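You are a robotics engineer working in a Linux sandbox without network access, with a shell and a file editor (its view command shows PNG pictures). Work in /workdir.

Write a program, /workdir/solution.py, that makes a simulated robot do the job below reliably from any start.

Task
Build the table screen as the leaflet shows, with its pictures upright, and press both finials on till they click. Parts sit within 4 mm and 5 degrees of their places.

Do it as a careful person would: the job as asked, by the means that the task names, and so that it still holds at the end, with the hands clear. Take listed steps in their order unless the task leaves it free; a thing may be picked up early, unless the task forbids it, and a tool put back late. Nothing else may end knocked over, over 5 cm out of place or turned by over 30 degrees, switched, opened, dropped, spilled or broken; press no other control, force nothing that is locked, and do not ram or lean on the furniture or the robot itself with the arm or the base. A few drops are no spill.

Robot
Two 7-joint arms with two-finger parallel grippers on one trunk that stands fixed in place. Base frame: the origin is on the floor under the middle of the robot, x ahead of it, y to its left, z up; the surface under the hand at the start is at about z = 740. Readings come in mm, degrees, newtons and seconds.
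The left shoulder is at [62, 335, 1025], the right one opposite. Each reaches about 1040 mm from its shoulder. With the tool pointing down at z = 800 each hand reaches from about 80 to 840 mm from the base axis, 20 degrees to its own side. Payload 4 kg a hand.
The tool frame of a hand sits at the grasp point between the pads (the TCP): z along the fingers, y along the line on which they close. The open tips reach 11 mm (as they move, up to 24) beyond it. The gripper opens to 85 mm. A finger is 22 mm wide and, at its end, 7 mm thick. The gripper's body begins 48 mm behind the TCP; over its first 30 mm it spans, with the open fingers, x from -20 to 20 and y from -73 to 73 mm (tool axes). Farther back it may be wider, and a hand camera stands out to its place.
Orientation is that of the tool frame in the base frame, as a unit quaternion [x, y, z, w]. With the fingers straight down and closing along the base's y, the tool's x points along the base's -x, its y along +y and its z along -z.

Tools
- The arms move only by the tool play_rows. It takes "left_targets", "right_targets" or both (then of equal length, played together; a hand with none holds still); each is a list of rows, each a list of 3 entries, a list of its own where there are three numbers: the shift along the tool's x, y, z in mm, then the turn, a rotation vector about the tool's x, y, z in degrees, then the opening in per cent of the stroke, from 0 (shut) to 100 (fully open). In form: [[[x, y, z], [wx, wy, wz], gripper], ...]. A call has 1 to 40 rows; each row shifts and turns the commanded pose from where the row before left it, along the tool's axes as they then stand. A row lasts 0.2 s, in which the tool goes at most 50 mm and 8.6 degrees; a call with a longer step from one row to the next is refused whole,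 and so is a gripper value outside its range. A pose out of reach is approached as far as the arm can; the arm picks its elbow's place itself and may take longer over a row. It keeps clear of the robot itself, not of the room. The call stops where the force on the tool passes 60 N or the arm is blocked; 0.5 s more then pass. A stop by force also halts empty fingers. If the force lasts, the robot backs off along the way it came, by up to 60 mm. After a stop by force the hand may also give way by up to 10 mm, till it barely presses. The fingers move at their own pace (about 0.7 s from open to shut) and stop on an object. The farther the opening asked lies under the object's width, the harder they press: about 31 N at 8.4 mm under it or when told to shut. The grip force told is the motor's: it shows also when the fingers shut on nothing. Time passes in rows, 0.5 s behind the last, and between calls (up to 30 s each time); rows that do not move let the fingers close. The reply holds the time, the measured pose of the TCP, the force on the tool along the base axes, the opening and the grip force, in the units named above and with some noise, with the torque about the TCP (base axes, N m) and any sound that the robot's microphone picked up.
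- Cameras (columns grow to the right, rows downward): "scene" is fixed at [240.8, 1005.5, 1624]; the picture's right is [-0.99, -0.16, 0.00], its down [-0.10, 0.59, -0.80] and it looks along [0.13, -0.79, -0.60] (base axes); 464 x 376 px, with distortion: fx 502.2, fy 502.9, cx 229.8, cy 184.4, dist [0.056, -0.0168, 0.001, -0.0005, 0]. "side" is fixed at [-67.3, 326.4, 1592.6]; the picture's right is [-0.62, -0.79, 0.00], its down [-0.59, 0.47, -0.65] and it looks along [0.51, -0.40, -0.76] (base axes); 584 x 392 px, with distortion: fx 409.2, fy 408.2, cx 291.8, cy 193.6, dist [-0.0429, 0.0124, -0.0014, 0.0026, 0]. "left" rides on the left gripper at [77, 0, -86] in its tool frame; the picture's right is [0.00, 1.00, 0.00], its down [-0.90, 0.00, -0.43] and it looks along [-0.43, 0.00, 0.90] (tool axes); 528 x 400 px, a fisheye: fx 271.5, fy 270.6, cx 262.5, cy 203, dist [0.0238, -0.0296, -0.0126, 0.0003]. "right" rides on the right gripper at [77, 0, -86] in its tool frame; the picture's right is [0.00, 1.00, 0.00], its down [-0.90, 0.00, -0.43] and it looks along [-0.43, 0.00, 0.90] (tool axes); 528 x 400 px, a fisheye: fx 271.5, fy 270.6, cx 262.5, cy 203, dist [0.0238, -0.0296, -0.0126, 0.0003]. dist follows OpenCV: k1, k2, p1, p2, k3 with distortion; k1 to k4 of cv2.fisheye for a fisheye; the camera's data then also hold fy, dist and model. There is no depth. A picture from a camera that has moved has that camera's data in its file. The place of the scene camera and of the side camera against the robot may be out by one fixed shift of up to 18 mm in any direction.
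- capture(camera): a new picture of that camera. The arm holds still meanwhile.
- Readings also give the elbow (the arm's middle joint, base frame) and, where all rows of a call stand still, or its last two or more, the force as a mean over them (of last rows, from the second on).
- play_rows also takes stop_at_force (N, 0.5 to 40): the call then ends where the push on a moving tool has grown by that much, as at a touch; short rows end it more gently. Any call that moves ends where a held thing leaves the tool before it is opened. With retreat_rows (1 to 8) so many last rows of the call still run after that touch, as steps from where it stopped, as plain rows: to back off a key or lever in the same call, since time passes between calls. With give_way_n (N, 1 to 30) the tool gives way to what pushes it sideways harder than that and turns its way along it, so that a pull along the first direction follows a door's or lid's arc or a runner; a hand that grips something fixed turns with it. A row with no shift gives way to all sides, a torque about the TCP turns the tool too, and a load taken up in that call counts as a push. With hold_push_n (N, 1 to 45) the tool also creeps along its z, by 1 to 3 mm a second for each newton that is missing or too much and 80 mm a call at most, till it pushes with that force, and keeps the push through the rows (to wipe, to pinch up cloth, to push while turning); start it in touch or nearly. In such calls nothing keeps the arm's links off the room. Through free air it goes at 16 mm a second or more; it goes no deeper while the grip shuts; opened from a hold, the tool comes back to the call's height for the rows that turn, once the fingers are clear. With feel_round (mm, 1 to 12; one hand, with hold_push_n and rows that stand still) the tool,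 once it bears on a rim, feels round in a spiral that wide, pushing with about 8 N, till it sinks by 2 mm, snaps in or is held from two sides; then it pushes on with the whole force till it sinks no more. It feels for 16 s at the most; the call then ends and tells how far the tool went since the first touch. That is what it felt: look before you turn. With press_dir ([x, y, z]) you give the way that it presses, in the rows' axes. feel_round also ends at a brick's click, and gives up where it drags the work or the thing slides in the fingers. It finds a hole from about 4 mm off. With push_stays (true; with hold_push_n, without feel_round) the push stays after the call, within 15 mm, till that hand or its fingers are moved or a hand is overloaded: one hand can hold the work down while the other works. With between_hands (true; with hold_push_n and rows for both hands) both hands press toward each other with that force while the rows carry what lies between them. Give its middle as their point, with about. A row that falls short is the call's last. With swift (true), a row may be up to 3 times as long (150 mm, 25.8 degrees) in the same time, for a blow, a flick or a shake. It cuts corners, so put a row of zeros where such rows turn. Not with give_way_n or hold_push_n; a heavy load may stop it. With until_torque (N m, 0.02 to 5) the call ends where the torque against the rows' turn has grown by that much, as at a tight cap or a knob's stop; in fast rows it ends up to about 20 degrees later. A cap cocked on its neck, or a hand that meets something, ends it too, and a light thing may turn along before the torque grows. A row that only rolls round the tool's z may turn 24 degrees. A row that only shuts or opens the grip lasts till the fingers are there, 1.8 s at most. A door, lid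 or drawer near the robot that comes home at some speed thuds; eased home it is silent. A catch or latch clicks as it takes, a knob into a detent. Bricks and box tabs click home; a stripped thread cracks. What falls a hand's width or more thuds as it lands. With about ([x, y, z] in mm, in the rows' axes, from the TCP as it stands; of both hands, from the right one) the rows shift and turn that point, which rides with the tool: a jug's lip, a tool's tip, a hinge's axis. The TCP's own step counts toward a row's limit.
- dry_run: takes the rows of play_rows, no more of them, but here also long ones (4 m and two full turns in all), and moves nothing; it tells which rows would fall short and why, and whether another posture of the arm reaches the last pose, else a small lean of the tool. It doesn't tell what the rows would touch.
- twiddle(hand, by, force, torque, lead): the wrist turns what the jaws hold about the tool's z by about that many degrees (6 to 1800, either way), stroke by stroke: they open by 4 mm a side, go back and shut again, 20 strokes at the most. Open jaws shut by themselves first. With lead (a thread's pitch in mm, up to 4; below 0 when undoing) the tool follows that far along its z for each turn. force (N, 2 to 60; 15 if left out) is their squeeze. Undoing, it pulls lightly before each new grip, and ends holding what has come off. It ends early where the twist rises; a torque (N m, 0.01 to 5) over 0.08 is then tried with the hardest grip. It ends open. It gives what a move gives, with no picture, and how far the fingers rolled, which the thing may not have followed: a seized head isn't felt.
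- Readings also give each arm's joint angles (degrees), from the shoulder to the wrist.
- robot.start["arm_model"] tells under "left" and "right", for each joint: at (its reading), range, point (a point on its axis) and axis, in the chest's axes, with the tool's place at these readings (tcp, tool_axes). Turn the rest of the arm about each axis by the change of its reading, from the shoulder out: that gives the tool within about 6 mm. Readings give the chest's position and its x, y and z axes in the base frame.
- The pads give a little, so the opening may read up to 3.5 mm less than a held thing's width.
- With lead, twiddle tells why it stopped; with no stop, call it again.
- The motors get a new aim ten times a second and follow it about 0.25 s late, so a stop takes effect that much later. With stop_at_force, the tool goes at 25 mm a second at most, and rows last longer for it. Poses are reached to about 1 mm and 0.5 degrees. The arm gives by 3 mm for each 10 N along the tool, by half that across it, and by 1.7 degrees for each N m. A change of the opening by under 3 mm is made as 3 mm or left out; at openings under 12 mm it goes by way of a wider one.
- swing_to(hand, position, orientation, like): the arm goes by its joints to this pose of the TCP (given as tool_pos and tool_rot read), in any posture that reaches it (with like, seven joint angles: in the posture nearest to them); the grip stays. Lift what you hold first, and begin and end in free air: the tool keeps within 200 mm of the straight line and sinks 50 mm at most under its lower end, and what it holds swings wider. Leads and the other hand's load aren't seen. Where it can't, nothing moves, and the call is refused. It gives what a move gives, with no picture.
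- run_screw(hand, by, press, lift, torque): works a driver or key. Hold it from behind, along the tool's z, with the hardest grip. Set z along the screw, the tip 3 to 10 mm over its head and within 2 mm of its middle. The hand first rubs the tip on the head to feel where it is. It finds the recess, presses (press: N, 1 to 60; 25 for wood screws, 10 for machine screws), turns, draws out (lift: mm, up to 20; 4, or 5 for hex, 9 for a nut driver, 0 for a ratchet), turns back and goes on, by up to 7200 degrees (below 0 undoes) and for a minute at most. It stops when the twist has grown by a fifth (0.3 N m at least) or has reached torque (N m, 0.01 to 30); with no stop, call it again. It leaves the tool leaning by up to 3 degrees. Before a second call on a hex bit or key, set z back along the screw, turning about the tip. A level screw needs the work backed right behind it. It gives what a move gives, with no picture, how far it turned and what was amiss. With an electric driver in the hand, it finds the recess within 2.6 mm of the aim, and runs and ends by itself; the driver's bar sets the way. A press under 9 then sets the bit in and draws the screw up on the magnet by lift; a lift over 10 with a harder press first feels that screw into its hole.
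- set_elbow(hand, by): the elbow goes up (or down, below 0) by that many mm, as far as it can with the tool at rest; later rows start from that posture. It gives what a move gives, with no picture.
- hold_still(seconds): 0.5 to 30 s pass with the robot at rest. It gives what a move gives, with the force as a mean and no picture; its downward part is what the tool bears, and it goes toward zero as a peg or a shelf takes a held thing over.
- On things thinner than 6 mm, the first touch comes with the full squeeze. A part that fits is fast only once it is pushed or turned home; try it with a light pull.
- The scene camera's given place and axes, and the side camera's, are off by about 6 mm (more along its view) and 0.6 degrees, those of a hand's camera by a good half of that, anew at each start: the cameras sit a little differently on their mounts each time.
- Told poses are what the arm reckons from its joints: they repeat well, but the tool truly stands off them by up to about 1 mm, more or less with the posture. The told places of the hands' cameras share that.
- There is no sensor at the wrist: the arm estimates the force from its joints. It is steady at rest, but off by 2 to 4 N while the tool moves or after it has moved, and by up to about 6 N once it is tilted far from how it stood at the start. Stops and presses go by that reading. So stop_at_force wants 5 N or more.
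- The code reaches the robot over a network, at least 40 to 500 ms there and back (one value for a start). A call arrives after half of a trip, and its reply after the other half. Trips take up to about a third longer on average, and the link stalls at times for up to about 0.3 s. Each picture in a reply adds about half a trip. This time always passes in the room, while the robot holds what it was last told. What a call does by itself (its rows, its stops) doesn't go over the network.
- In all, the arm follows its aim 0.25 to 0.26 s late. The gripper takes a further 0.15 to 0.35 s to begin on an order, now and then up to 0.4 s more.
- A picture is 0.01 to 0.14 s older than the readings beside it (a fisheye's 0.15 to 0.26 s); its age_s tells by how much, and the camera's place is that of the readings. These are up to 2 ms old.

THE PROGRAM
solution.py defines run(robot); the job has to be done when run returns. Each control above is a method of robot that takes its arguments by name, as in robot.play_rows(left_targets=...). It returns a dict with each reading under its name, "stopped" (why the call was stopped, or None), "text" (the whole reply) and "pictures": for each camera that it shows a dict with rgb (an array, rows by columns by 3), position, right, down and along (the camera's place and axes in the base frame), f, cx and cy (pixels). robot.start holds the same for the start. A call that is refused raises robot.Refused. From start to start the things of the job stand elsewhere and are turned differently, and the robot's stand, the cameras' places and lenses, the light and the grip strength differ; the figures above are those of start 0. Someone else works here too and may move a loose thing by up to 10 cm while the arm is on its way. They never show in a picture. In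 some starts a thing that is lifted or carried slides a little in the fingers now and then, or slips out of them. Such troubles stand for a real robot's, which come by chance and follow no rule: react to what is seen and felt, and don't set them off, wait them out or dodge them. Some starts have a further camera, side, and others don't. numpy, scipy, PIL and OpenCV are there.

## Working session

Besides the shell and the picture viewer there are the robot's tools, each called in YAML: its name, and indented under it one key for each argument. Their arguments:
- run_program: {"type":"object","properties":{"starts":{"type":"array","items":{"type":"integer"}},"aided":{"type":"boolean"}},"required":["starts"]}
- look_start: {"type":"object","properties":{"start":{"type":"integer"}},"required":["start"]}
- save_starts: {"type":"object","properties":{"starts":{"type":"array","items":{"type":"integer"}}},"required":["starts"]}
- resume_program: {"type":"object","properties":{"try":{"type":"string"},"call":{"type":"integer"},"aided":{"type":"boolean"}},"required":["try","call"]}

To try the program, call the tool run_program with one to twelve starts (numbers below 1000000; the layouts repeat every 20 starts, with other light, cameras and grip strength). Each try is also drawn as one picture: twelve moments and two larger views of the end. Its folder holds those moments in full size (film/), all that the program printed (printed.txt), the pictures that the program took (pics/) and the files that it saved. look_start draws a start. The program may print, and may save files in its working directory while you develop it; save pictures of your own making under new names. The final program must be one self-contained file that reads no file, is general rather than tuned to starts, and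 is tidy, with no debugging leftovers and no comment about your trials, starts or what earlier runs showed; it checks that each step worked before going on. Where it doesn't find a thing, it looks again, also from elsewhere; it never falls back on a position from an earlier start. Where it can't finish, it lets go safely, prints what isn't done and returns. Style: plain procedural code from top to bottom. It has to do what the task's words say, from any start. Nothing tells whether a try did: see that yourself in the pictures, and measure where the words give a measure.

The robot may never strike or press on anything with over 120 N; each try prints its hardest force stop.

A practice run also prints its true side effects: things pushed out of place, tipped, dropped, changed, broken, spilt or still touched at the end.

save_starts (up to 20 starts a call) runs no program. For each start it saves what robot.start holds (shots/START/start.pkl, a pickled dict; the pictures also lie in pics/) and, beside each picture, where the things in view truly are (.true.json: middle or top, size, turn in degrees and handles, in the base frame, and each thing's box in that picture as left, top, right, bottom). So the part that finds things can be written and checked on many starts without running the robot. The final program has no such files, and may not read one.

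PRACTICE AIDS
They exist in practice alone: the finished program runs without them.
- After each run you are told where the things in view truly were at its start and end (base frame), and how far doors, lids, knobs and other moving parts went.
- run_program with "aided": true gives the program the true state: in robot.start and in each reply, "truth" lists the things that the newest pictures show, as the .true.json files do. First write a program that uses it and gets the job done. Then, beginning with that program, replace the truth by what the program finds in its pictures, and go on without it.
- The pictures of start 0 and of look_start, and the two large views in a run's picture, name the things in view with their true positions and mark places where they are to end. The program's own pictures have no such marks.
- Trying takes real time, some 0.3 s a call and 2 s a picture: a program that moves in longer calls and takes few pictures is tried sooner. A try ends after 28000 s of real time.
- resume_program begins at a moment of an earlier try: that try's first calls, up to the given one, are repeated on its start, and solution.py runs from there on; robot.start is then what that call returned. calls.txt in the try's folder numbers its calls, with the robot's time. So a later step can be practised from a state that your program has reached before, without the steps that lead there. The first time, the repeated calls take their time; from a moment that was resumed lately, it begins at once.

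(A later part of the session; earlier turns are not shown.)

```bash
cd /workdir; cat src/d_finding.py; cat src/e_grasping.py
```

```text
# ---------------------------------------------------------------- finding things

MAIN_STUFF = {"post board": FELT, "panel board": FELT, "leaflet": PAPER, "finial": BRASS,
              "narrow panel": ENAMEL, "plum panel": ENAMEL}
WHOLE_TABLE = (190, 900), (-720, 720)
BACK_OF_TABLE = (480, 1100), (-600, 600)
ON_TABLE = np.array([8, 8, 0, 0, 0, 5.0])
MATCH = 0.42
SURE_MATCH = 0.55


def grid(xs, ys, height):
    x, y = np.meshgrid(xs, ys)
    return np.dstack([x, y, np.full(x.shape, float(height))])


def learn_table_looks(view):
    pixels = project(view, grid(np.arange(350, 650, 8), np.arange(-450, 550, 8), TABLE))
    looks = sample(view["looks"], pixels)[in_picture(view, pixels) & (pixels[..., 1] < 235)]
    low, high = np.percentile(looks[:, 2], [55, 90])
    arms[view["hand"]]["table looks"] = np.median(looks[(looks[:, 2] > low) & (looks[:, 2] < high)], axis=0)


def likeness(view, stuff):
    """For each pixel, from 0 to 1, how much it looks like this stuff."""
    _, red, yellow = (view["looks"] - arms[view["hand"]]["table looks"]).transpose(2, 0, 1)
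    bright = view["looks"][..., 0] - np.percentile(view["looks"][:235, :, 0], 60)
    grey = np.minimum(-0.8 * yellow - 0.2, 2.5 - 1.5 * abs(red))
    level = {WOOD: red - 0.9, BRASS: (yellow - 0.7 * red - 1.7) / 1.5, FELT: np.minimum(grey, -1.2 * bright - 0.3),
             PAPER: np.minimum(grey, bright + 2), ENAMEL: np.maximum(-red - 0.9, -yellow - 3.5)}[stuff]
    return np.clip(level, 0, 1).astype(np.float32)


def find_wall(view):
    """The wall begins where the table's colour ends on the right."""
    ys = np.arange(-900, -380, 4)
    pixels = project(view, grid(np.arange(400, 600, 10), ys, TABLE))
    seen = in_picture(view, pixels).all(1)
    ys, yellow = ys[seen], np.median(sample(view["looks"], pixels)[seen, :, 2], axis=1)
    rise = yellow[6:] - yellow[:-6]
    return thing("wall", shift(0, ys[rise.argmax() + 3 if rise.max() > 0.6 else 0], TABLE))


def unhidden(view, items):
    """The pixels in which neither the gripper nor one of the items shows."""
    rows, columns = view["rgb"].shape[:2]
    pixels = grid(np.arange(1.5, columns, 4), np.arange(1.5, rows, 4), 0)[..., :2]
    owner = cast(view["pose"][:3, 3], to_rays(view, pixels.reshape(-1, 2)), items + [view["gripper"]])[2]
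    free = cv2.erode((owner < 0).reshape(pixels.shape[:2]).astype(np.float32), np.ones((2, 2)))
    return cv2.resize(free, (columns, rows))


def top_view(kind, rest, cell):
    """Points over and around a resting thing, with weights: above zero where its main stuff should show."""
    form = SHAPES[kind]
    pose = shift(*-carry(rest, form["middle"])[:2], -carry(rest, form["corners"])[:, 2].min()) @ rest
    span = np.arange(-form["radius"] - 4 * cell, form["radius"] + 4 * cell, cell / 2)
    points, eye = grid(span, span, 0), 1e5 * UP
    distance, stuff, _ = (a.reshape(points.shape[:2]) for a in cast(eye, unit(points.reshape(-1, 3) - eye), [thing(kind, pose)]))
    inside = np.isin(stuff, [ENAMEL, BRASS] if kind.endswith("panel") else [MAIN_STUFF.get(kind, WOOD), DARK])
    away, nearest = distance_transform_edt(~inside, return_indices=True)
    points[..., 2] = (eye[2] - distance)[tuple(nearest)]
    inside &= points[..., 2] < 110
    around = (away > 1) & (away < 6) & (points[..., 2] < 110)
    return pose, points[inside | around], (inside / inside.sum() - 0.7 * around / around.sum())[inside | around]


def search(kind, views, area, count):
    """The poses in which a resting thing of this kind would best explain colours that nothing known explains."""
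    cell = np.clip(SHAPES[kind]["radius"] / 28, 2, 10)
    xs, ys = (np.arange(*limits, cell) for limits in (BACK_OF_TABLE if kind == "leaflet" else area))
    known = [item for item in scene if item["kind"] not in ("table", *(RACKS if kind not in RACKS else ()))]
    images = [(view, likeness(view, MAIN_STUFF.get(kind, WOOD)), unhidden(view, known)) for view in views]

    @lru_cache(maxsize=None)
    def evidence(level):
        points, total, weight = grid(xs, ys, TABLE + BOARD / 2 + level * 2.5 * cell), 0.0, 0.1
        for view, like, free in images:
            pixels = project(view, points)
            trust = sample(free, pixels) * in_picture(view, pixels) * (
                400 / np.linalg.norm(points - view["pose"][:3, 3], axis=-1)) ** 2
            total, weight = total + trust * sample(like, pixels), weight + trust
        return (total / weight).astype(np.float32)

    peaks = []
    for rest in RESTS.get(kind, [turn()]):
        pose, points, weights = top_view(kind, rest, cell)
        levels, half = np.round(points[:, 2] / (2.5 * cell)), int(np.linalg.norm(points[:, :2], axis=1).max() / cell) + 1
        for yaw in range(0, 360, 20 if kind == "finial" else 5):
            columns, rows = (np.round(carry(turn(z=yaw), points)[:, :2] / cell).astype(int) + half).T
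            score = 0.0
            for level in np.unique(levels):
                kernel = np.zeros((2 * half + 1,) * 2, np.float32)
                np.add.at(kernel, (rows, columns), weights * (levels == level))
                score = score + cv2.filter2D(evidence(level), -1, kernel, borderType=cv2.BORDER_CONSTANT)
            row, column = np.unravel_index(score.argmax(), score.shape)
            peaks.append((score.max(), shift(xs[column], ys[row], TABLE) @ turn(z=yaw) @ pose))
    peaks.sort(key=lambda peak: -peak[0])
    chosen = []
    for score, pose in peaks:
        item = thing(kind, pose)
        if score > max(0.15, 0.6 * peaks[0][0]) and len(chosen) < count and all(
                np.any(np.array(gap(likest(item, other), other)) > (30, 25)) for other in chosen):
            chosen.append(pose)
    return [laid_down(kind, pose) for pose in chosen]


def laid_down(kind, pose):
    """A pose on the table, or on a board if the thing's middle is over one."""
    middle = np.r_[carry(pose, SHAPES[kind]["middle"])[:2], TABLE + 1]
    on_board = kind in RESTS and any(depth_in(item, middle[None])[0] < 0 for item in scene if item["kind"] in RACKS)
    return shift(z=BOARD * on_board) @ pose


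def looseness(item):
    """A pivot in the item's middle and how far the item may be from its supposed pose."""
    pivot = item["pose"] @ shift(*item["shape"]["middle"])
    if item["kind"] not in RESTS:
        return pivot, ON_TABLE
    return pivot, np.array([3, 3, 3, 8, 8, 0] if item["kind"] == "finial" else [4, 4, 4, 3, 6, 6.0])


def nearest_views(views, point, count=5):
    seeing = [view for view in views if in_picture(view, project(view, point))]
    return sorted(seeing, key=lambda view: np.linalg.norm(view["pose"][:3, 3] - point))[:count]


def best_match(kind, views, guesses, riders=()):
    """Fits a thing, with the parts that ride on it, from each guess. Gives the best, or None if it is poor."""
    best, best_share = None, MATCH if kind in RESTS or kind == "base" else 0.25
    for pose in guesses:
        item = thing(kind, pose)
        items = [item] + [thing(part, pose @ seat) for part, seat in riders]
        near = nearest_views(views, middle_of(item))
        if near:
            shares = fit(near, items, scene, [(items, *looseness(item))])
            item["share"] = (shares[0] + np.mean(shares[1:] or shares)) / 2
            if kind == "middle rail" and abs(item["pose"][2, 2]) < 0.7:
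                item["share"] -= 0.08
            if item["share"] > best_share and not any(
                    depth_in(other, middle_of(item)[None])[0] < 0 for other in scene if other["kind"] in RESTS):
                best, best_share = item, item["share"]
    return best


def calibrate(views):
    """Finds how each camera truly sits on its hand, from the fingertips and from things seen from several sides."""
    marks = [item for item in scene if item["kind"] in ("base", *RACKS)]
    tips = [{"shape": fingertip_shape(view["width"]), "pose": view["gripper"]["pose"], "view": view} for view in views]
    freedoms = [([item], None, ON_TABLE + [0, 0, 1, 0, 0, 0]) for item in marks]
    freedoms += [([view], None, [0.4, 0.4, 0.4, 0.04, 0.04, 0.04]) for view in views]
    for hand in HANDS:
        freedoms += [([view for view in views if view["hand"] == hand], None, [4, 4, 4, 0.5, 0.5, 0.5])]
        freedoms += [([tip for tip in tips if tip["view"]["hand"] == hand], None, [0.2, 0.2, 0.2, 0, 0, 0])]
    freedoms += [([tip], None, [0.2, 0.2, 0.2, 0, 0, 0]) for tip in tips]
    fit(views, marks + tips, scene, freedoms, ((14, 9, 6, 4), (4, 3, 2), (2, 2)))
    for hand, arm in arms.items():
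        own = [tip for tip in tips if tip["view"]["hand"] == hand]
        arm["lens"] = nudge(np.mean([step_between(tip["view"]["told"], tip["view"]["pose"]) for tip in own], axis=0))
        arm["fingers"] = nudge(np.mean([step_between(tip["view"]["pose"], tip["pose"]) for tip in own], axis=0))
    for view in views:
        corrected(view)
    for item in marks:
        item["pose"][2, 3] = TABLE


def of_kind(kind):
    return [item for item in scene if item["kind"] == kind]


def the_base():
    return of_kind("base")[0]


def seated():
    return [item for item in scene if "seat" in item]


def find_base(views, area):
    """Finds the base anew, with the parts that are on it. Tells whether it could."""
    old, parts = the_base(), seated()
    before = scene[:]
    scene[:] = things_about(old, *parts)
    guesses = [likest(thing("base", pose), old["pose"]) for pose in search("base", views, area, 2)]
    found = best_match("base", views, [old["pose"]] + guesses + [pose @ turn(z=180) for pose in guesses if parts],
                       [(part["kind"], part["seat"]) for part in parts])
    scene[:] = before
    if found:
        old["pose"] = found["pose"]
        for part in parts:
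            part["pose"] = old["pose"] @ part["seat"]
    return found is not None


def find_loose(kind, views, guesses, count):
    """Adds up to so many loose parts of a kind to the scene: first where they are supposed to be, then anywhere."""
    for pose in guesses:
        item = best_match(kind, views, [pose]) if count else None
        if item and item["share"] > SURE_MATCH:
            scene.append(item)
            count -= 1
    for _ in range(count):
        item = best_match(kind, views, guesses + search(kind, views, WHOLE_TABLE, 5))
        if item:
            scene.append(item)


def survey(robot, lean=0):
    """Looks the whole table over with both hands and finds all things anew."""
    wall, views = of_kind("wall")[0], []
    for hand in HANDS:
        if where(hand)[2, 3] < 1000:
            park(robot, hand)
    unseen = thing("unseen things", shift(z=TABLE))
    scene.append(unseen)
    try:
        for hand, side in (("left", 1), ("right", -1)):
            for x, y, yaw in ((470, 130, 0), (470, 430, 0), (520, 110, 180), (520, 420, 180)):
                y = max(side * y, wall["pose"][1, 3] + 170)
                poses = [tool_at(x + lean, y, 1060, yaw + side * (lean + extra)) for extra in (0, 25, 50)]
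                reach(robot, hand, next((pose for pose in poses if reachable(hand, [pose], scene)), poses[0]))
                views += look(robot, hand)
    finally:
        scene[:] = things_about(unseen)
    recognise(views)


def recognise(views):
    old = scene[:]
    first_time = not of_kind("base")
    scene[:] = [item for item in old if item["kind"] in ("table", "wall", "mast", "base") or "seat" in item]
    if first_time:
        scene.extend(thing("base", pose) for pose in search("base", views, WHOLE_TABLE, 1))
        calibrate(views)
    if not of_kind("base") or not find_base(views, WHOLE_TABLE):
        scene[:] = old
        raise Trouble("the base is not to be seen")
    slots = []
    for kind in ("leaflet", *RACKS):
        riders = [rider for rider in RACKS.get(kind, ()) if any(
            item["kind"] == rider[0] and "seat" not in item for item in old) or first_time]
        guesses = [item["pose"] for item in old if item["kind"] == kind] + search(kind, views, WHOLE_TABLE, 5)
        item = best_match(kind, views, guesses, riders)
        if item:
            scene.append(item)
            slots += [(part, item["pose"] @ slot) for part, slot in riders]
    if first_time:
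        calibrate(views)
    slots += [(item["kind"], item["pose"]) for item in old if item["kind"] in RESTS and "seat" not in item]
    for kind in ("post", "plum panel", "narrow panel", "brace", "top rail", "middle rail", "finial"):
        count = sum(part == kind for part, _ in SEATS) - len(of_kind(kind))
        find_loose(kind, views, [pose for part, pose in slots if part == kind], count)


# ---------------------------------------------------------------- taking hold

X, Y, Z = np.eye(3)
FROM_ABOVE = (0, 8, -8, 16, -16, 30, -30)
FROM_THE_SIDE = (90, -90, 75, -75, 105, -105)
# Places to hold each part: a point in it, the line on which the fingers close, the width there, how far the
# fingertips pass the point, and the ways they may come from, as turns about that line.
HOLDS = {
    "brace": [((-6, 0, 36), Y, 10, (12,), FROM_ABOVE + (60, -60, 90)), ((-3, 0, 32), X, 30, (3,), FROM_THE_SIDE[:2])],
    "post": [((0, 0, 146), line, 20, (14,), FROM_ABOVE) for line in (X, Y)]
    + [((0, 0, z), line, 20, (7, 4), FROM_THE_SIDE) for z in (110, 70) for line in (X, Y)],
    "narrow panel": [((0, 0, 34), Y, 6, (5,), FROM_ABOVE)] + [((x, 0, 20), Z, 40, (1.5,), (90, -90)) for x in (45, -45)],
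    "middle rail": [((x, 0, 7), Y, 16.5, (4.5, 2.5), FROM_ABOVE) for x in (0, 15, -15)]
    + [((x, 0, 7), Z, 14, (6,), (90, -90)) for x in (48, -48)],
    "plum panel": [((0, 0, 90), Y, 6, (14,), FROM_ABOVE)],
    "top rail": [((x, 0, 6), Y, 22, (3, 1), FROM_ABOVE) for x in (0, 25, -25, 55, -55)]
    + [((x, 0, 6), Z, 12, (7, 3), (90, -90, 75, -75, 105, -105)) for x in (64, -64, 85, -85)],
    "finial": [((0, 0, 14.5), Y, 18, (7, 5), FROM_THE_SIDE + (60, -60)), ((0, 0, 12), Y, 18, (9,), (0,)),
               ((0, 0, 14.5), Z, 29, (7,), (90, -90))],
}
STAND_OFF = 65.0


@lru_cache(maxsize=None)
def grasps(kind):
    """All the ways to hold a part, the best first: the tool's pose in the part, and the width held."""
    found = []
    for rank, (point, closing, width, bites, angles) in enumerate(HOLDS[kind]):
        for order, angle in enumerate(angles):
            along = carry(turn(*closing * angle), -X if closing is Z else -Z)
            for bite in bites:
                for side in SIDES:
                    pose = frame(point + along * (bite - tip_reach(width)), along, side * closing)
                    if clearance(hand_at(pose, width + 12), [thing(kind, np.eye(4))]) > 2:
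                        cost = 3 * rank + (order + 1) // 2 + bites.index(bite) + 0.5 * (pose[2, 0] < -0.5)
                        found.append({"cost": cost, "pose": pose, "width": width, "point": np.array(point, float)})
    return sorted(found, key=lambda grasp: grasp["cost"])


def grasp_pose(item, grasp):
    """The tool's pose for a grasp of a part as it lies, with the fingers closing on a level line."""
    pose = item["pose"] @ grasp["pose"]
    point, closing = carry(item["pose"], grasp["point"]), pose[:3, 1]
    if abs(closing[2]) > 0.4:
        return pose
    levelling = turn(*np.degrees(np.cross(closing, unit(closing * [1, 1, 0]))))
    return shift(*point) @ levelling @ shift(*-point) @ pose


def room_to_take(hand, item, grasp):
    """The opening with which the hand can get at a part in this way, or None."""
    pose, others = grasp_pose(item, grasp), things_about(item)
    way = [pose @ shift(z=-back) for back in (0, 12, 25, 45, STAND_OFF)]
    if pose[2, 2] > -0.5:
        return None
    for opening in (grasp["width"] + 16, grasp["width"] + 10, grasp["width"] + 6):
        if clearance(hand_at(pose, grasp["width"]), others) > 0.8 and all(
                clearance(hand_at(one, opening), others) > 1.2 for one in way):
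            return opening if reachable(hand, [way[-1], pose, shift(z=STAND_OFF) @ pose], others) else None
    return None


def around(item, margin=130):
    return [(value - margin, value + margin) for value in middle_of(item)[:2]]


def look_closely(robot, hand, item):
    """Finds a loose part anew from where the hand is. Tells how far it is from where it was supposed to be."""
    views, kind, supposed = look(robot, hand), item["kind"], item["pose"]
    scene[:] = things_about(item)
    found = best_match(kind, views, [supposed])
    if not found or found["share"] < SURE_MATCH or kind in ("finial", "middle rail"):
        area = around(item, 30 if found and kind == "finial" else 160)
        found = best_match(kind, views, [supposed] + search(kind, views, area, 5))
    scene.append(item)
    if not found:
        raise Trouble(f"the {kind} is no longer where it was")
    item["pose"] = likest(found, supposed) if kind != "finial" else found["pose"]
    return gap(*(pose @ shift(*item["shape"]["middle"]) for pose in (supposed, item["pose"])))


def close_on(robot, hand, item, grasp, pose):
    """Goes in, shuts the fingers and checks the width that they hold."""
    arm = arms[hand]
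    go(robot, hand, pose @ shift(z=-20), 8, stop_at_force=10)
    go(robot, hand, pose, 3, stop_at_force=8)
    set_opening(robot, hand, 0)
    if not -3.5 < arm["width"] - grasp["width"] < 2.5:
        raise Trouble(f"the {hand} hand holds {arm['width']:.0f} mm, which is not the {item['kind']}")
    arm["held"], arm["grip"] = item, inverse(grasp["pose"])


def pick_up(robot, item, choose):
    """Takes a part with the hand and the grasp that choose() gives, chosen anew if it lies otherwise than thought."""
    for _ in range(4):
        hand, grasp, opening = choose()
        pose = grasp_pose(item, grasp)
        set_opening(robot, hand, opening)
        reach(robot, hand, pose @ shift(z=-STAND_OFF), [pose, shift(z=STAND_OFF) @ pose])
        distance, angle = look_closely(robot, hand, item)
        if distance > 15 and item["kind"] not in ("finial", "top rail", "middle rail"):
            raise Trouble(f"the {item['kind']} has been moved")
        if distance < 8 and angle < 15 and room_to_take(hand, item, grasp) == opening:
            pose = grasp_pose(item, grasp)
            go(robot, hand, pose @ shift(z=-STAND_OFF + 10), 10)
            close_on(robot, hand, item, grasp, pose)
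            go(robot, hand, shift(z=40) @ pose, 5, stop_at_force=20)
            return hand
    raise Trouble(f"the {item['kind']} could not be made out")


def let_go(robot, hand, back=45.0):
    """Opens a little and draws back along the fingers."""
    arm = arms[hand]
    arm["held"] = None
    set_opening(robot, hand, min(85.0, arm["width"] + 12))
    go(robot, hand, aimed(hand) @ shift(z=-back), 10)
```

```bash
cd /workdir; cat src/f_building.py; cat tools/mock.py; cat tools/build.sh tools/rec.py tools/dbg.py
```

```text
# ---------------------------------------------------------------- putting parts in

# The heights over its seat at which each part is lined up, and the height at which it meets its counterpart.
LIFTS = {"brace": (40, 19), "post": (105, 69, 25), "narrow panel": (197, 166), "middle rail": (157, 126),
         "plum panel": (143, 112), "top rail": (50, 28), "finial": (35, 15)}
SLIDES_DOWN = {"narrow panel": 50, "middle rail": 35}
IN_THE_FINGERS = np.array([3, 0.6, 3, 1, 5, 1.0])


def lowest_lift(kind, pose, width, others):
    """How near to its seat the hand can bring a part without touching anything, or None if not near enough."""
    lowest = None
    for lift in range(SLIDES_DOWN.get(kind, 0) + 20, -1, -2):
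        lifted = shift(z=lift) @ pose
        if min(clearance(hand_at(lifted, opening), others) for opening in (width, width + 12)) < (
                4 if kind in SLIDES_DOWN else 1.5):
            break
        lowest = lift
    return lowest if lowest is not None and lowest <= SLIDES_DOWN.get(kind, 0) else None


def ways_to_seat(hand, item, seat, grasp):
    """The seat in each of its like poses in which this hand can put the part in, and the drop that is left."""
    kind, others = item["kind"], things_about(item)
    side = 1 if hand == "left" else -1
    seats = [seat @ same for same in ALIKE.get(kind, [turn()])]
    for way in sorted(seats, key=lambda one: (the_base()["pose"] @ one @ grasp["pose"])[:3, 2] @ [-0.5, side, 0]):
        pose = the_base()["pose"] @ way @ grasp["pose"]
        if pose[2, 2] > 0.3 or clearance(hand_at(pose @ shift(z=-STAND_OFF), grasp["width"] + 12), others) < 3:
            continue
        drop = lowest_lift(kind, pose, grasp["width"], others)
        if drop is not None and reachable(hand, [shift(z=LIFTS[kind][0]) @ pose, shift(z=drop) @ pose,
                                                 shift(z=drop) @ pose @ shift(z=-STAND_OFF)], others):
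            yield way, drop


def hands_for(item):
    return HANDS if middle_of(item)[1] > 0 else HANDS[::-1]


def direct_grasp(item, seat):
    """The best (hand, grasp, opening) for taking a part and seating it without a change of hold, or None."""
    best, least = None, np.inf
    for extra, hand in zip((0, 4), hands_for(item)):
        for grasp in grasps(item["kind"]):
            opening = room_to_take(hand, item, grasp) if grasp["cost"] + extra < least else None
            way = opening and next(ways_to_seat(hand, item, seat, grasp), None)
            if way:
                cost = grasp["cost"] + extra + way[1] / 4 + (grasp["width"] + 16 - opening) / 4
                if cost < least:
                    best, least = (hand, grasp, opening), cost
    return best


def watching_poses(hand, point, across):
    """Poses from which this hand's camera sees a point, best from along a level line through it."""
    poses = []
    for swerve in range(0, 360, 20):
        for elevation, cost in ((28, 0), (42, 1), (14, 1.5), (55, 3)):
            towards_eye = carry(turn(z=heading(across) + swerve) @ turn(y=-elevation), X)
            for distance in (200, 250):
                for roll in (0, 90, -90, 180):
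                    camera = frame(point + distance * towards_eye, -towards_eye, UP) @ turn(z=roll) @ turn(x=-6)
                    pose = camera @ arms[hand]["fingers"]
                    away = np.linalg.norm(pose[:3, 3] - 310 * pose[:3, 2] - arms[hand]["points"][1] - [250, 0, 0])
                    poses.append((cost + 5 * np.sin(np.radians(swerve)) ** 2 + distance / 40 + abs(roll) / 180
                                  + max(0, away - 250) / 60, pose))
    return [pose for _, pose in sorted(poses, key=lambda pair: pair[0])]


def watch(robot, hand, item, point, coming):
    """Brings the free hand to where it sees the held part meet its counterpart, clear of the poses to come."""
    holder, others = OTHER[hand], obstacles(hand)
    others += [hand_at(pose, arms[holder]["width"] + 12) for pose in coming]
    points = carry(item["pose"], item["shape"]["points"][::3])
    points = points[np.argsort(np.linalg.norm(points - point, axis=1))[:len(points) * 2 // 3]]
    points = np.vstack([points, points - [0, 0, 30]])
    blockers = [one for one in things_about(item) if one["kind"] != "base"] + [hand_at(where(holder), arms[holder]["width"])]
    if arms[hand]["opening"] < 85:
        set_opening(robot, hand, 85.0)
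    for second_try in (False, True):
        tried = 0
        for pose in watching_poses(hand, point, where(holder)[:3, 1]):
            if tried == 4:
                break
            eye = (pose @ inverse(arms[hand]["fingers"]))[:3, 3]
            hidden = cast(eye, unit(points - eye), blockers)[0] < np.linalg.norm(points - eye, axis=1) - 12
            if hidden.mean() < 0.25 and clearance_along(hand, [pose], others) > 15 and reachable(hand, [pose], others):
                if travel(robot, hand, pose):
                    return
                tried += 1
        if not second_try:
            park(robot, hand)
    raise Trouble(f"the {hand} hand finds no place to watch from")


def measure(robot, hand, item, spread, guesses):
    """Finds the base and one part in both hands' pictures, as this hand's camera sees the world."""
    views = look(robot, hand, OTHER[hand])
    frame_parts = [the_base()] + [part for part in seated() if part is not item]
    others = scene + [view["gripper"] for view in views]
    supposed = item["pose"]
    for search_first in (False, True):
        if search_first and not find_base(views, around(the_base(), 260)):
            break
        before, best = [member["pose"] for member in views + frame_parts], None
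        for guess in guesses:
            for member, pose in zip(views + frame_parts, before):
                member["pose"] = pose
            item["pose"] = where(hand) @ guess @ inverse(where(hand)) @ supposed
            shares = fit(views, [item] + frame_parts, others, [
                ([item], where(hand) @ shift(z=14) if arms[hand]["held"] else looseness(item)[0], spread),
                (frame_parts, the_base()["pose"], [2, 2, 0.4, 0.05, 0.05, 1]),
                (views[1:], None, [0.8, 0.8, 0.8, 0.08, 0.08, 0.08])], ((8, 5, 3), (3, 2, 2)))
            result = shares[0], max(shares[1], np.mean(shares[1:])), item["pose"], the_base()["pose"]
            if best is None or result[0] > best[0] + 0.03:
                best = result
            if best[0] > SURE_MATCH or result[1] < 0.3:
                break
        for member, pose in zip(views + frame_parts, before):
            member["pose"] = pose
        if best[1] > 0.3:
            item["pose"] = best[2]
            move_base(best[3])
            return best[0]
    item["pose"] = supposed
    raise Trouble("the base is not where it was")


def move_base(pose):
    the_base()["pose"] = shift(*pose[:3, 3]) @ turn(z=heading(pose[:3, 0]))
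    for part in seated():
        part["pose"] = the_base()["pose"] @ part["seat"]


def misfit(item, pose):
    """How far the part's foot is from that of a pose, across and upward, and by what angle it is turned."""
    offset = item["pose"][:3, 3] - pose[:3, 3]
    angle = np.degrees(np.arccos(min(1.0, item["pose"][2, 2]))) if item["kind"] == "finial" else gap(item["pose"], pose)[1]
    return np.linalg.norm(offset[:2]), offset[2], angle


def tool_over(hand, seat, lift):
    return shift(z=lift) @ the_base()["pose"] @ seat @ inverse(arms[hand]["grip"])


def line_up(robot, hand, item, seat, lift):
    """Holds the part over its seat and corrects the hand till the pictures show it there."""
    arm = arms[hand]
    slides = [shift(z=down) @ turn(y=angle) for down in (0, 8, 16) for angle in (0, 10, -10, 22, -22)]
    for _ in range(4):
        share = measure(robot, hand, item, IN_THE_FINGERS, slides)
        if share < 0.3:
            raise Trouble(f"the {item['kind']} cannot be made out in the hand")
        arm["grip"] = inverse(where(hand)) @ item["pose"]
        across, _, angle = misfit(item, shift(z=lift) @ the_base()["pose"] @ seat)
        if across > 20:
            raise Trouble("the base has been moved")
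        go(robot, hand, tool_over(hand, seat, lift), 4, stop_at_force=10)
        if across < 2.5 and angle < (5 if item["kind"] == "finial" else 2):
            return
    raise Trouble(f"the {item['kind']} does not line up")


def height_left(item, seat):
    return item["pose"][2, 3] - (the_base()["pose"] @ seat)[2, 3]


def lower(robot, hand, item, seat, drop):
    """Lowers the part into its seat, lining it up on the way. Tells whether it went down without catching."""
    lifts = LIFTS[item["kind"]]
    for lift, following in zip(lifts, (*lifts[1:], drop or -1.5)):
        line_up(robot, hand, item, seat, lift)
        move(robot, hand, tool_over(hand, seat, following), 3 if following == lifts[-1] else 2, stop_at_force=8)
        if height_left(item, seat) > max(following, 0) + (7 if item["kind"] == "finial" and following < 0 else 2):
            return False
    return True


def press_till_click(robot, hand, item, seat):
    reply = move(robot, hand, tool_over(hand, seat, -7), 0.7, stop_at_force=35)
    print(reply["text"])


def seat_part(robot, hand, item, seat):
    """Takes the held part to its seat, puts it in and lets go."""
    arm, kind = arms[hand], item["kind"]
    grasp = {"pose": inverse(arm["grip"]), "width": arm["width"]}
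    way = next(ways_to_seat(hand, item, seat, grasp), None)
    if way is None:
        raise Trouble(f"the {hand} hand cannot bring the {kind} to its seat")
    seat, drop = way
    coming = [tool_over(hand, seat, drop), tool_over(hand, seat, drop) @ shift(z=-STAND_OFF)]
    reach(robot, hand, tool_over(hand, seat, LIFTS[kind][0]), coming)
    meeting = shift(z=LIFTS[kind][-1] + (50 if kind == "post" else 5)) @ the_base()["pose"] @ seat
    watch(robot, OTHER[hand], item, meeting[:3, 3], coming)
    for _ in range(3):
        if lower(robot, hand, item, seat, drop):
            break
        go(robot, hand, tool_over(hand, seat, LIFTS[kind][0]), 6, stop_at_force=15)
    else:
        raise Trouble(f"the {kind} does not go in")
    if kind == "finial":
        press_till_click(robot, hand, item, seat)
    let_go(robot, hand, STAND_OFF)
    item["pose"] = the_base()["pose"] @ seat
    share = measure(robot, hand, item, np.array([1.5, 1.5, 3, 1.5, 1.5, 1.5]), [shift(z=-up) for up in (0, 8, 16, 24)])
    across, up, angle = misfit(item, the_base()["pose"] @ seat)
    print("   seated?", kind, round(share, 2), round(across, 2), round(up, 2), round(angle, 2))
    if share < 0.25 or across > 3 or abs(up) > 2.5 or angle > 4:
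        raise Trouble(f"the {kind} does not sit in its place")
    item["seat"] = seat


def fit_part(robot, kind, seat):
    loose = [item for item in of_kind(kind) if "seat" not in item]
    if not loose:
        raise Trouble(f"no {kind} is to be seen")
    item = next((item for item in loose if direct_grasp(item, seat)), loose[0])

    def choose():
        choice = direct_grasp(item, seat)
        if choice is None:
            raise Trouble(f"there is no way to take the {kind}")
        return choice

    seat_part(robot, pick_up(robot, item, choose), item, seat)


def run(robot):
    set_up_arms(robot.start)
    views = [make_view(robot.start["pictures"][hand], hand, where(hand), arms[hand]["width"]) for hand in HANDS]
    for view in views:
        learn_table_looks(view)
    scene[:] = [thing("table", shift(z=TABLE)), thing("mast", shift(z=TABLE)), find_wall(views[1])]
    survey(robot)
    for kind, seat in SEATS:
        fit_part(robot, kind, seat)
    for hand in HANDS:
        park(robot, hand)
"""kinematic mock: no pictures, perception stubbed by the recorded scene"""
import sys; sys.path.insert(0,'/workdir/tools')
from dbg import *
from scipy.spatial.transform import Rotation as Ro
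class Mock:
    class Refused(Exception): pass
    def __init__(s,m,st):
        s.m=m; s.start=st; m.set_up_arms(st); s.n=0; s.t=0; s.calls=[]
        s.a={h:dict(pose=a['pose'],q=a['joints'],w=85.) for h,a in m.arms.items()}; s.width=None
    def reply(s):
        r={'stopped':None,'text':'click'}; s.n+=1
        for h,a in s.a.items(): r.update({h+'_tool_pos':a['pose'][:3,3],h+'_tool_rot':Ro.from_matrix(a['pose'][:3,:3]).as_quat(),h+'_joint angles':a['q'],h+'_gripper_width':a['w'],h+'_ft_force':np.zeros(3)})
        return r
    def play_rows(s,**k):
        for h,a in s.a.items():
            for row in k.get(h+'_targets',[]):
                assert np.linalg.norm(row[0])<=50 and np.linalg.norm(row[1])<=8.6 and 0<=row[2]<=100
                a['pose']=a['pose']@s.m.nudge(row[0]+row[1]); q=s.m.solve(h,a['pose'],a['q']); s.t+=.2
                if q is None or abs(q-a['q']).max()>60 or (abs(q)>s.m.arms[h]['range'][:,1]).any(): print('      !!IK trouble',h,q,a['q'])
                if q is not None: a['q']=q
                if row[2]>0: a['w']=row[2]*.85
                elif s.width: a['w']=s.width; s.width=None
        s.t+=.8; return s.reply()
    def swing_to(s,hand,position,orientation,like):
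        a=s.a[hand]; T=s.m.shift(*position); T[:3,:3]=Ro.from_quat(orientation).as_matrix(); s.t+=1+abs(a['q']-like).max()/22
        a['pose']=T; a['q']=np.array(like); s.calls.append((hand,np.round(position),np.round(like))); return s.reply()
    def hold_still(s,seconds): s.t+=1; return s.reply()
def scene_of(m,s):
    if os.path.exists(f'/workdir/v/scene{s}.pkl') and s not in(8,17): S=pickle.load(open(f'/workdir/v/scene{s}.pkl','rb'))[0]
    else: S=[]
    L=pickle.load(open(rundir(s)+'/log.pkl','rb')); truth={}
    for t in L[0][2]['truth']+[t for e in L[1:] if isinstance(e[2],dict) for t in e[2].get('truth',[])]:
        if all(np.linalg.norm(np.subtract(t['centre'],o['centre']))>15 for o in truth.get(t['name'],[])): truth.setdefault(t['name'],[]).append(t)
    sh,tu=m.shift,m.turn; out=[]
    def flat(t,off): return sh(*t['centre'][:2],740)@tu(z=t['yaw']+off)
    out.append(('base',flat(truth['screen base'][0],0)))
    out+=[x for x in S if x[0]=='leaflet'] or [('leaflet',flat(truth['screen leaflet'][0],90))]
    for k in m.RACKS:
        P=flat(truth[k][0],90); out.append((k,P)); out+=[(p,P@x) for p,x in m.RACKS[k]]
    t=truth['middle rail'][0]; out.append(('middle rail',sh(*t['centre'])@tu(z=t['yaw'])@tu(x=t['tilt'])@sh(z=-7)))
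    t=truth['top rail'][0]; out+=[x for x in S if x[0]=='top rail'] or [('top rail',sh(*t['centre'])@tu(z=t['yaw'])@tu(x=t['tilt'])@sh(z=-18))]
    for t in truth['brass finial']: out.append(('finial',sh(*t['centre'])@tu(z=t['yaw']+(90 if t['tilt']!=90 else 0))@tu(y=90)@sh(z=-14.5)))
    return L[0][2],out
def trial(s,edit=None,verbose=False):
    m=module(); st,S=scene_of(m,s); r=Mock(m,st)
    if edit: S=edit(m,S)
    def rec(views):
        if not m.of_kind('base'): m.scene.extend(m.thing(*x) for x in S)
    m.recognise=rec; m.look=lambda robot,*h:[robot.hold_still(.5)][:0]; m.look_closely=lambda *a:(0,0); m.measure=lambda *a,**k:1
    co=m.close_on
    def close_on(robot,hand,item,grasp,*a): r.width=grasp['width']; return co(robot,hand,item,grasp,*a)
    m.close_on=close_on; sp=m.seat_part; info=[]
    def seat_part(robot,hand,item,seat):
        t=time.time(); n=len(r.calls); g=m.inverse(m.arms[hand]['grip']); sp(robot,hand,item,seat)
        info.append(f"{item['kind'][:3]}:{hand[0]}{np.degrees(np.arccos(-g[2,2])):.0f}/{len(r.calls)-n}")
    m.seat_part=seat_part
    if not verbose: m.print=lambda *a,**k:None if str(a[0]).startswith(('   seated','click')) else print('    ',*a)
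    t=time.time()
    try: m.run(r); res='ok'
    except m.Trouble as e: res=str(e)
    print(s,res,'cpu',round(time.time()-t),'sim',round(r.t),'calls',r.n,'swings',len(r.calls),' '.join(info),flush=True); return m,r
if __name__=='__main__':
    for s in map(int,sys.argv[1:]): trial(s)
#!/bin/bash
# usage: build.sh [extra.py]  -> solution.py with recorder
cd /workdir; cat src/[a-z]_*.py $1 tools/rec.py > solution.py; python3 -m py_compile solution.py && wc -l solution.py


# ---- practice only: record every reply
import pickle as _pk, time as _tm, traceback as _tb, zlib as _zl
_run = run
class _Rec:
    def __init__(s, r): s._r = r; s.start = r.start; s.Refused = r.Refused; s.log = [('start', {}, r.start)]
    def __getattr__(s, n):
        def f(**k):
            try: o = getattr(s._r, n)(**k)
            except s.Refused as e: s.log.append((n, k, ('refused', str(e)))); raise
            s.log.append((n, k, o)); return o
        return f
def run(robot):
    np.set_printoptions(precision=2, suppress=True, linewidth=200)
    r = _Rec(robot); t = _tm.time()
    try: _run(r)
    finally:
        for e in r.log:
            if isinstance(e[2], dict) and e[0] != 'start':
                for p in e[2].get('pictures', {}).values(): p['rgb'] = None
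        _pk.dump(r.log, open('log.pkl', 'wb')); print('real', round(_tm.time() - t), 'cpu', round(_tm.process_time()))
import sys,glob,pickle,types,time,os
import numpy as np
from PIL import Image,ImageDraw
np.set_printoptions(precision=2,suppress=True,linewidth=200)
def source():
    return ''.join(open(f).read() for f in sorted(glob.glob('/workdir/src/[a-z]_*.py')))
def module():
    m=types.ModuleType('sol'); open('/tmp/sol_src.py','w').write(source()); exec(compile(source(),'/tmp/sol_src.py','exec'),m.__dict__); return m
def draw(m,view,items,others,scale=2,crop=None,margin=25,gain=1.0):
    im=Image.fromarray(np.clip(view['rgb']*gain,0,255).astype(np.uint8)); im=im.resize((im.width*scale,im.height*scale),Image.BICUBIC); d=ImageDraw.Draw(im); allp=[]
    for it in items:
        e=m.outline(view,it,others)
        if not len(e['points']): continue
        T=m.inverse(view['pose'])@it['pose']; q,n,f,off=m.find_edges(view,e,T,2); p=m.to_pixels(view,m.carry(T,e['points'])); allp.append(p)
        for a,ok,o in zip((p+.5)*scale,f,off):
            c=(0,255,0) if ok and abs(o)<.8 else (255,255,0) if ok else (255,0,255); d.rectangle([a[0]-.5,a[1]-.5,a[0]+.5,a[1]+.5],fill=c)
    if crop is True and allp:
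        p=np.vstack(allp); crop=(max(0,p[:,0].min()-margin),max(0,p[:,1].min()-margin),min(528,p[:,0].max()+margin),min(400,p[:,1].max()+margin))
    if crop and crop is not True: im=im.crop([int(c*scale) for c in crop])
    return im.rotate(180)
def pack(ims,out='/workdir/v/a.png',width=1800):
    x=y=h=0; pos=[]
    for im in ims:
        if x+im.width>width and x: x=0;y+=h+2;h=0
        pos.append((x,y)); x+=im.width+2; h=max(h,im.height)
    W=Image.new('RGB',(max(p[0]+i.width for p,i in zip(pos,ims)),y+h))
    for p,im in zip(pos,ims): W.paste(im,p)
    W.save(out)
def oldview(m,f,width=85.1):
    r=pickle.load(open(f,'rb')); h=list(r['pictures'])[0]; T=m.shift(*r['pose'][0]); T[:3,:3]=r['pose'][1]
    if 'read' in r: width=r['read'][h+'_gripper_width']
    v=m.make_view(r['pictures'][h],h,T,width); v['r']=r; return v
def rundir(s,lo=8,hi=12):
    return sorted(d for d in glob.glob(f'/workdir/runs/*_start{s}') if lo<=int(os.path.basename(d)[:3])<=hi)[-1]
def load_run(m,d):
    """views (with 'truth','call') of a recorded run"""
    L=pickle.load(open(d+'/log.pkl','rb')); st=L[0][2]; m.set_up_arms(st); V=[]
    files=sorted(f for f in glob.glob(d+'/pics/*.png') if not os.path.basename(f).startswith('000')); k=0
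    first=[]
    for h in m.HANDS:
        a=m.arms[h]; v=m.make_view(st['pictures'][h],h,a['pose'],a['width']); v['reading']=a['pose']; v['call']=0; first.append(v)
    for i,(n,kw,o) in enumerate(L[1:],1):
        if not isinstance(o,dict): continue
        if n=='capture':
            h=kw['camera']; p=dict(o['pictures'][h]); p['rgb']=np.array(Image.open(files[k]).convert('RGB')); k+=1
            if h not in m.HANDS: continue
            a=m.arms[h]; v=m.make_view(p,h,a['pose'],a['width']); v['reading']=a['pose']; v['truth']=o.get('truth'); v['call']=i; V.append(v)
        elif 'left_tool_pos' in o: m.take_readings(o)
    return L,first,V
```

View /workdir/start0/pics/000_scene.png

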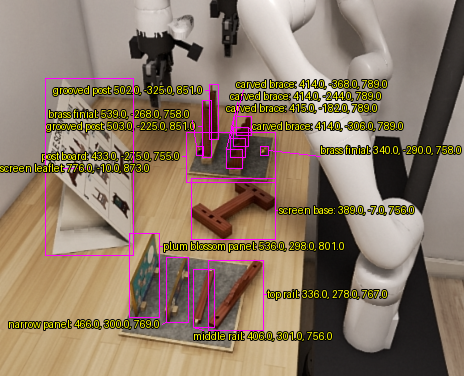

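```bash
cd /workdir; cat > /tmp/d1.py <<'E'
import sys; sys.path.insert(0,'/workdir/tools')
from mock import *
m,r=trial(int(sys.argv[1]))
for c in r.calls[8:]: print(c)
for h in m.HANDS:
    print(h,m.where(h),m.arms[h]['joints'])
hand='left'
start=m.aimed(hand); others=m.obstacles(hand); arm=m.arms[hand]
goal=m.tool_at(430,330,1130,100)
print([m.clearance_along(hand,[p],others) for p in (start,goal)])
ends=list(m.postures(hand,[goal],others)); print(ends)
for height in np.arange(min(start[2,3],goal[2,3]),1250,30):
    tops=[m.shift(z=max(0,height-p[2,3]))@p for p in (start,goal)]
    first=m.solve(hand,tops[0],arm['joints'])
    print(height,[m.clearance_along(hand,m.line(p,t,6),others) for p,t in zip((start,goal),tops)],first)
    if first is None: continue
    for end in ends[:2]:
        second=m.solve(hand,tops[1],end)
        count = int(abs(second - first).max() / 5) + 2
        steps = [first + (second - first) * i / count for i in range(count + 1)]
        path = [m.forward(hand, joints)[0] for joints in steps]
        points = np.array(path)[:, :3, 3]
        straight = np.linspace(points[0], points[-1], 20)
        print('   ',m.comfortable(hand,second,others,3),np.linalg.norm(points[:, None] - straight, axis=2).min(1).max(),points[:, 2].min() - straight[:, 2].min(),m.clearance_along(hand, path[1:-1], others),min(m.clearance(limb, others) for joints in steps[2:-1:2] for limb in m.limbs(hand, joints)))
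E
python3 /tmp/d1.py 8
```

```text
8 the left hand has no clear way out cpu 6 sim 125 calls 42 swings 13 bra:r0/2
('right', array([467., -97., 909.]), array([ 30.,  29.,   0.,  94.,   0.,  57., -46.]))
('right', array([318.,  67., 862.]), array([  57.,   34.,    0.,   97.,   -0.,   50., -131.]))
('left', array([397., 172., 865.]), array([ -9.,  53.,   0.,  97., -43.,  85.,  78.]))
('right', array([ 450., -156.,  879.]), array([ 24.,  27.,   0., 105.,   0.,  48., 140.]))
('right', array([306., 111., 944.]), array([  61.,   31.,    0.,   83.,    0.,   65., -135.]))
left [[  0.79  -0.38  -0.48 397.07]
 [ -0.59  -0.27  -0.76 171.52]
 [  0.16   0.88  -0.44 865.1 ]
 [  0.     0.     0.     1.  ]] [ -9.11  53.39   0.    97.43 -42.62  84.5   78.38]
right [[  0.28  -0.96   0.   305.9 ]
 [ -0.96  -0.28   0.   110.58]
 [  0.     0.    -1.   861.55]
 [  0.     0.     0.     1.  ]] [  60.66   37.07    0.     90.01   -0.     52.93 -134.66]
[np.float64(2.358684787886091), np.float64(50.379702141579486)]
[array([-0.2 ,  7.6 ,  0.  , 82.88,  0.  , 89.52, 80.2 ]), array([-20.88,   8.99, -25.  ,  82.23,   3.83,  89.59,  76.07]), array([20.89,  7.51, 25.  , 83.5 , -3.17, 89.68, 83.94]), array([-39.39,  12.43, -50.  ,  81.61,   9.5 ,  90.32,  70.12]), array([41.01,  8.99, 50.  , 84.09, -6.88, 90.1 , 88.63]), array([-52.05,  20.5 , -75.  ,  81.31,  19.81,  92.97,  59.09]), array([ 57.1 ,  14.12,  75.  ,  84.49, -13.58,  91.63,  96.91])]
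865.0954559701256 [np.float64(2.358684787885977), np.float64(50.379702141579486)] [ -9.11  53.39   0.    97.43 -42.62  84.5   78.38]
    True 14.458853919584433 0.0 4.426922438245272 50.00313007795884
    True 9.806008933962904 0.0 4.473683405632217 50.09744423209324
895.0954559701256 [np.float64(-2.3422973027410308), np.float64(50.379702141579486)] [ -9.11  49.85   0.    97.54 -42.45  87.03  76.06]
    True 12.925284087612305 0.0 5.576743124040634 50.02479656348558
    True 10.00269498512772 0.0 5.539523467025704 50.004701829259915
925.0954559701256 [np.float64(-1.6749638384698073), np.float64(50.379702141579486)] [ -9.11  46.46   0.    97.26 -42.38  89.75  73.58]
    True 14.868455892181528 0.0 7.54523301711227 50.04650065388935
    True 12.381101323242325 0.0 7.269301958370708 50.09907530869876
955.0954559701256 [np.float64(-1.6052973027410502), np.float64(50.379702141579486)] [ -9.11  43.22   0.    96.59 -42.43  92.64  70.95]
    True 16.48885351797877 0.0 19.044761295486865 50.04079971898298
    True 16.305604783949136 0.0 19.648412629991554 50.112549548285784
985.0954559701256 [np.float64(-1.6749638384698073), np.float64(50.379702141579486)] [ -9.11  40.16   0.    95.55 -42.61  95.67  68.19]
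    True 19.444572564967128 0.0 17.07498039305463 50.01090238646614
    True 20.30639499492835 0.0 16.430906743991187 50.00272163321219
1015.0954559701256 [np.float64(-2.342297302741045), np.float64(50.379702141579486)] [ -9.11  37.31   0.    94.15 -42.95  98.81  65.31]
    True 23.095770966946226 0.0 15.782849997773297 50.17510039068449
    True 23.98492749848146 0.0 15.404666546994378 50.03092944119143
1045.0954559701256 [np.float64(-1.6052973027410502), np.float64(50.379702141579486)] [ -9.11  34.78   0.    92.21 -43.56 102.02  62.14]
    True 26.85090079805415 -1.2697491771205023 13.050667799824424 50.01423144285607
    True 27.535489832694232 0.0 13.979839464263023 50.124321235186386
1075.0954559701256 [np.float64(-0.8682973027410412), np.float64(50.379702141579486)] [ -9.11  32.46   0.    89.98 -44.33 105.31  58.89]
    True 30.573537296919724 -9.024075841762397 12.005693718746926 50.02347352134544
    True 31.014567926560545 -3.412628109631669 12.475463769617846 50.04179758295558
1105.0954559701256 [np.float64(-0.13129730274104645), np.float64(50.379702141579486)] [ -9.11  30.41   0.    87.36 -45.34 108.62  55.45]
    True 34.169609088989624 -21.006665749330978 9.714588838715628 50.201206293154286
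    True 34.2585724772401 -16.050813411757872 11.658584160292662 50.09856839751288
1135.0954559701256 [np.float64(0.4304180528060062), np.float64(50.005986816585306)] [ -9.11  28.66   0.    84.35 -46.61 111.94  51.8 ]
    True 36.812461888288496 -33.508024561095226 10.114739166658637 50.04118358120243
    True 35.90546810275686 -29.477337279900667 10.43404125183693 50.053761286010996
1165.0954559701256 [np.float64(0.7275975571876945), np.float64(50.08743286760293)] [ -9.11  27.21   0.    80.93 -48.17 115.24  47.89]
    True 36.40458998844447 -34.03046390090594 10.041608571633105 50.03744027884866
    True 35.671304925857385 -30.43180098725952 10.366132249748631 50.02847415964604
1195.0954559701256 [np.float64(1.752283679881966), np.float64(50.14003313862381)] [ -9.11  26.08   0.    77.08 -50.08 118.52  43.68]
    True 36.11248593688435 -34.33412107058416 10.679825382333433 50.063681662522214
    True 35.743851802032886 -31.424871258005624 11.78059555653411 50.12761534382983
1225.0954559701256 [np.float64(1.8406836798820017), np.float64(50.005332961147474)] [ -9.11  25.3    0.    72.78 -52.42 121.74  39.08]
    True 36.04599445757685 -34.7479348826605 18.027993185773553 50.07693058530478
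    True 36.18669878585311 -32.51899951788596 17.83025310582883 50.04176205476526
```

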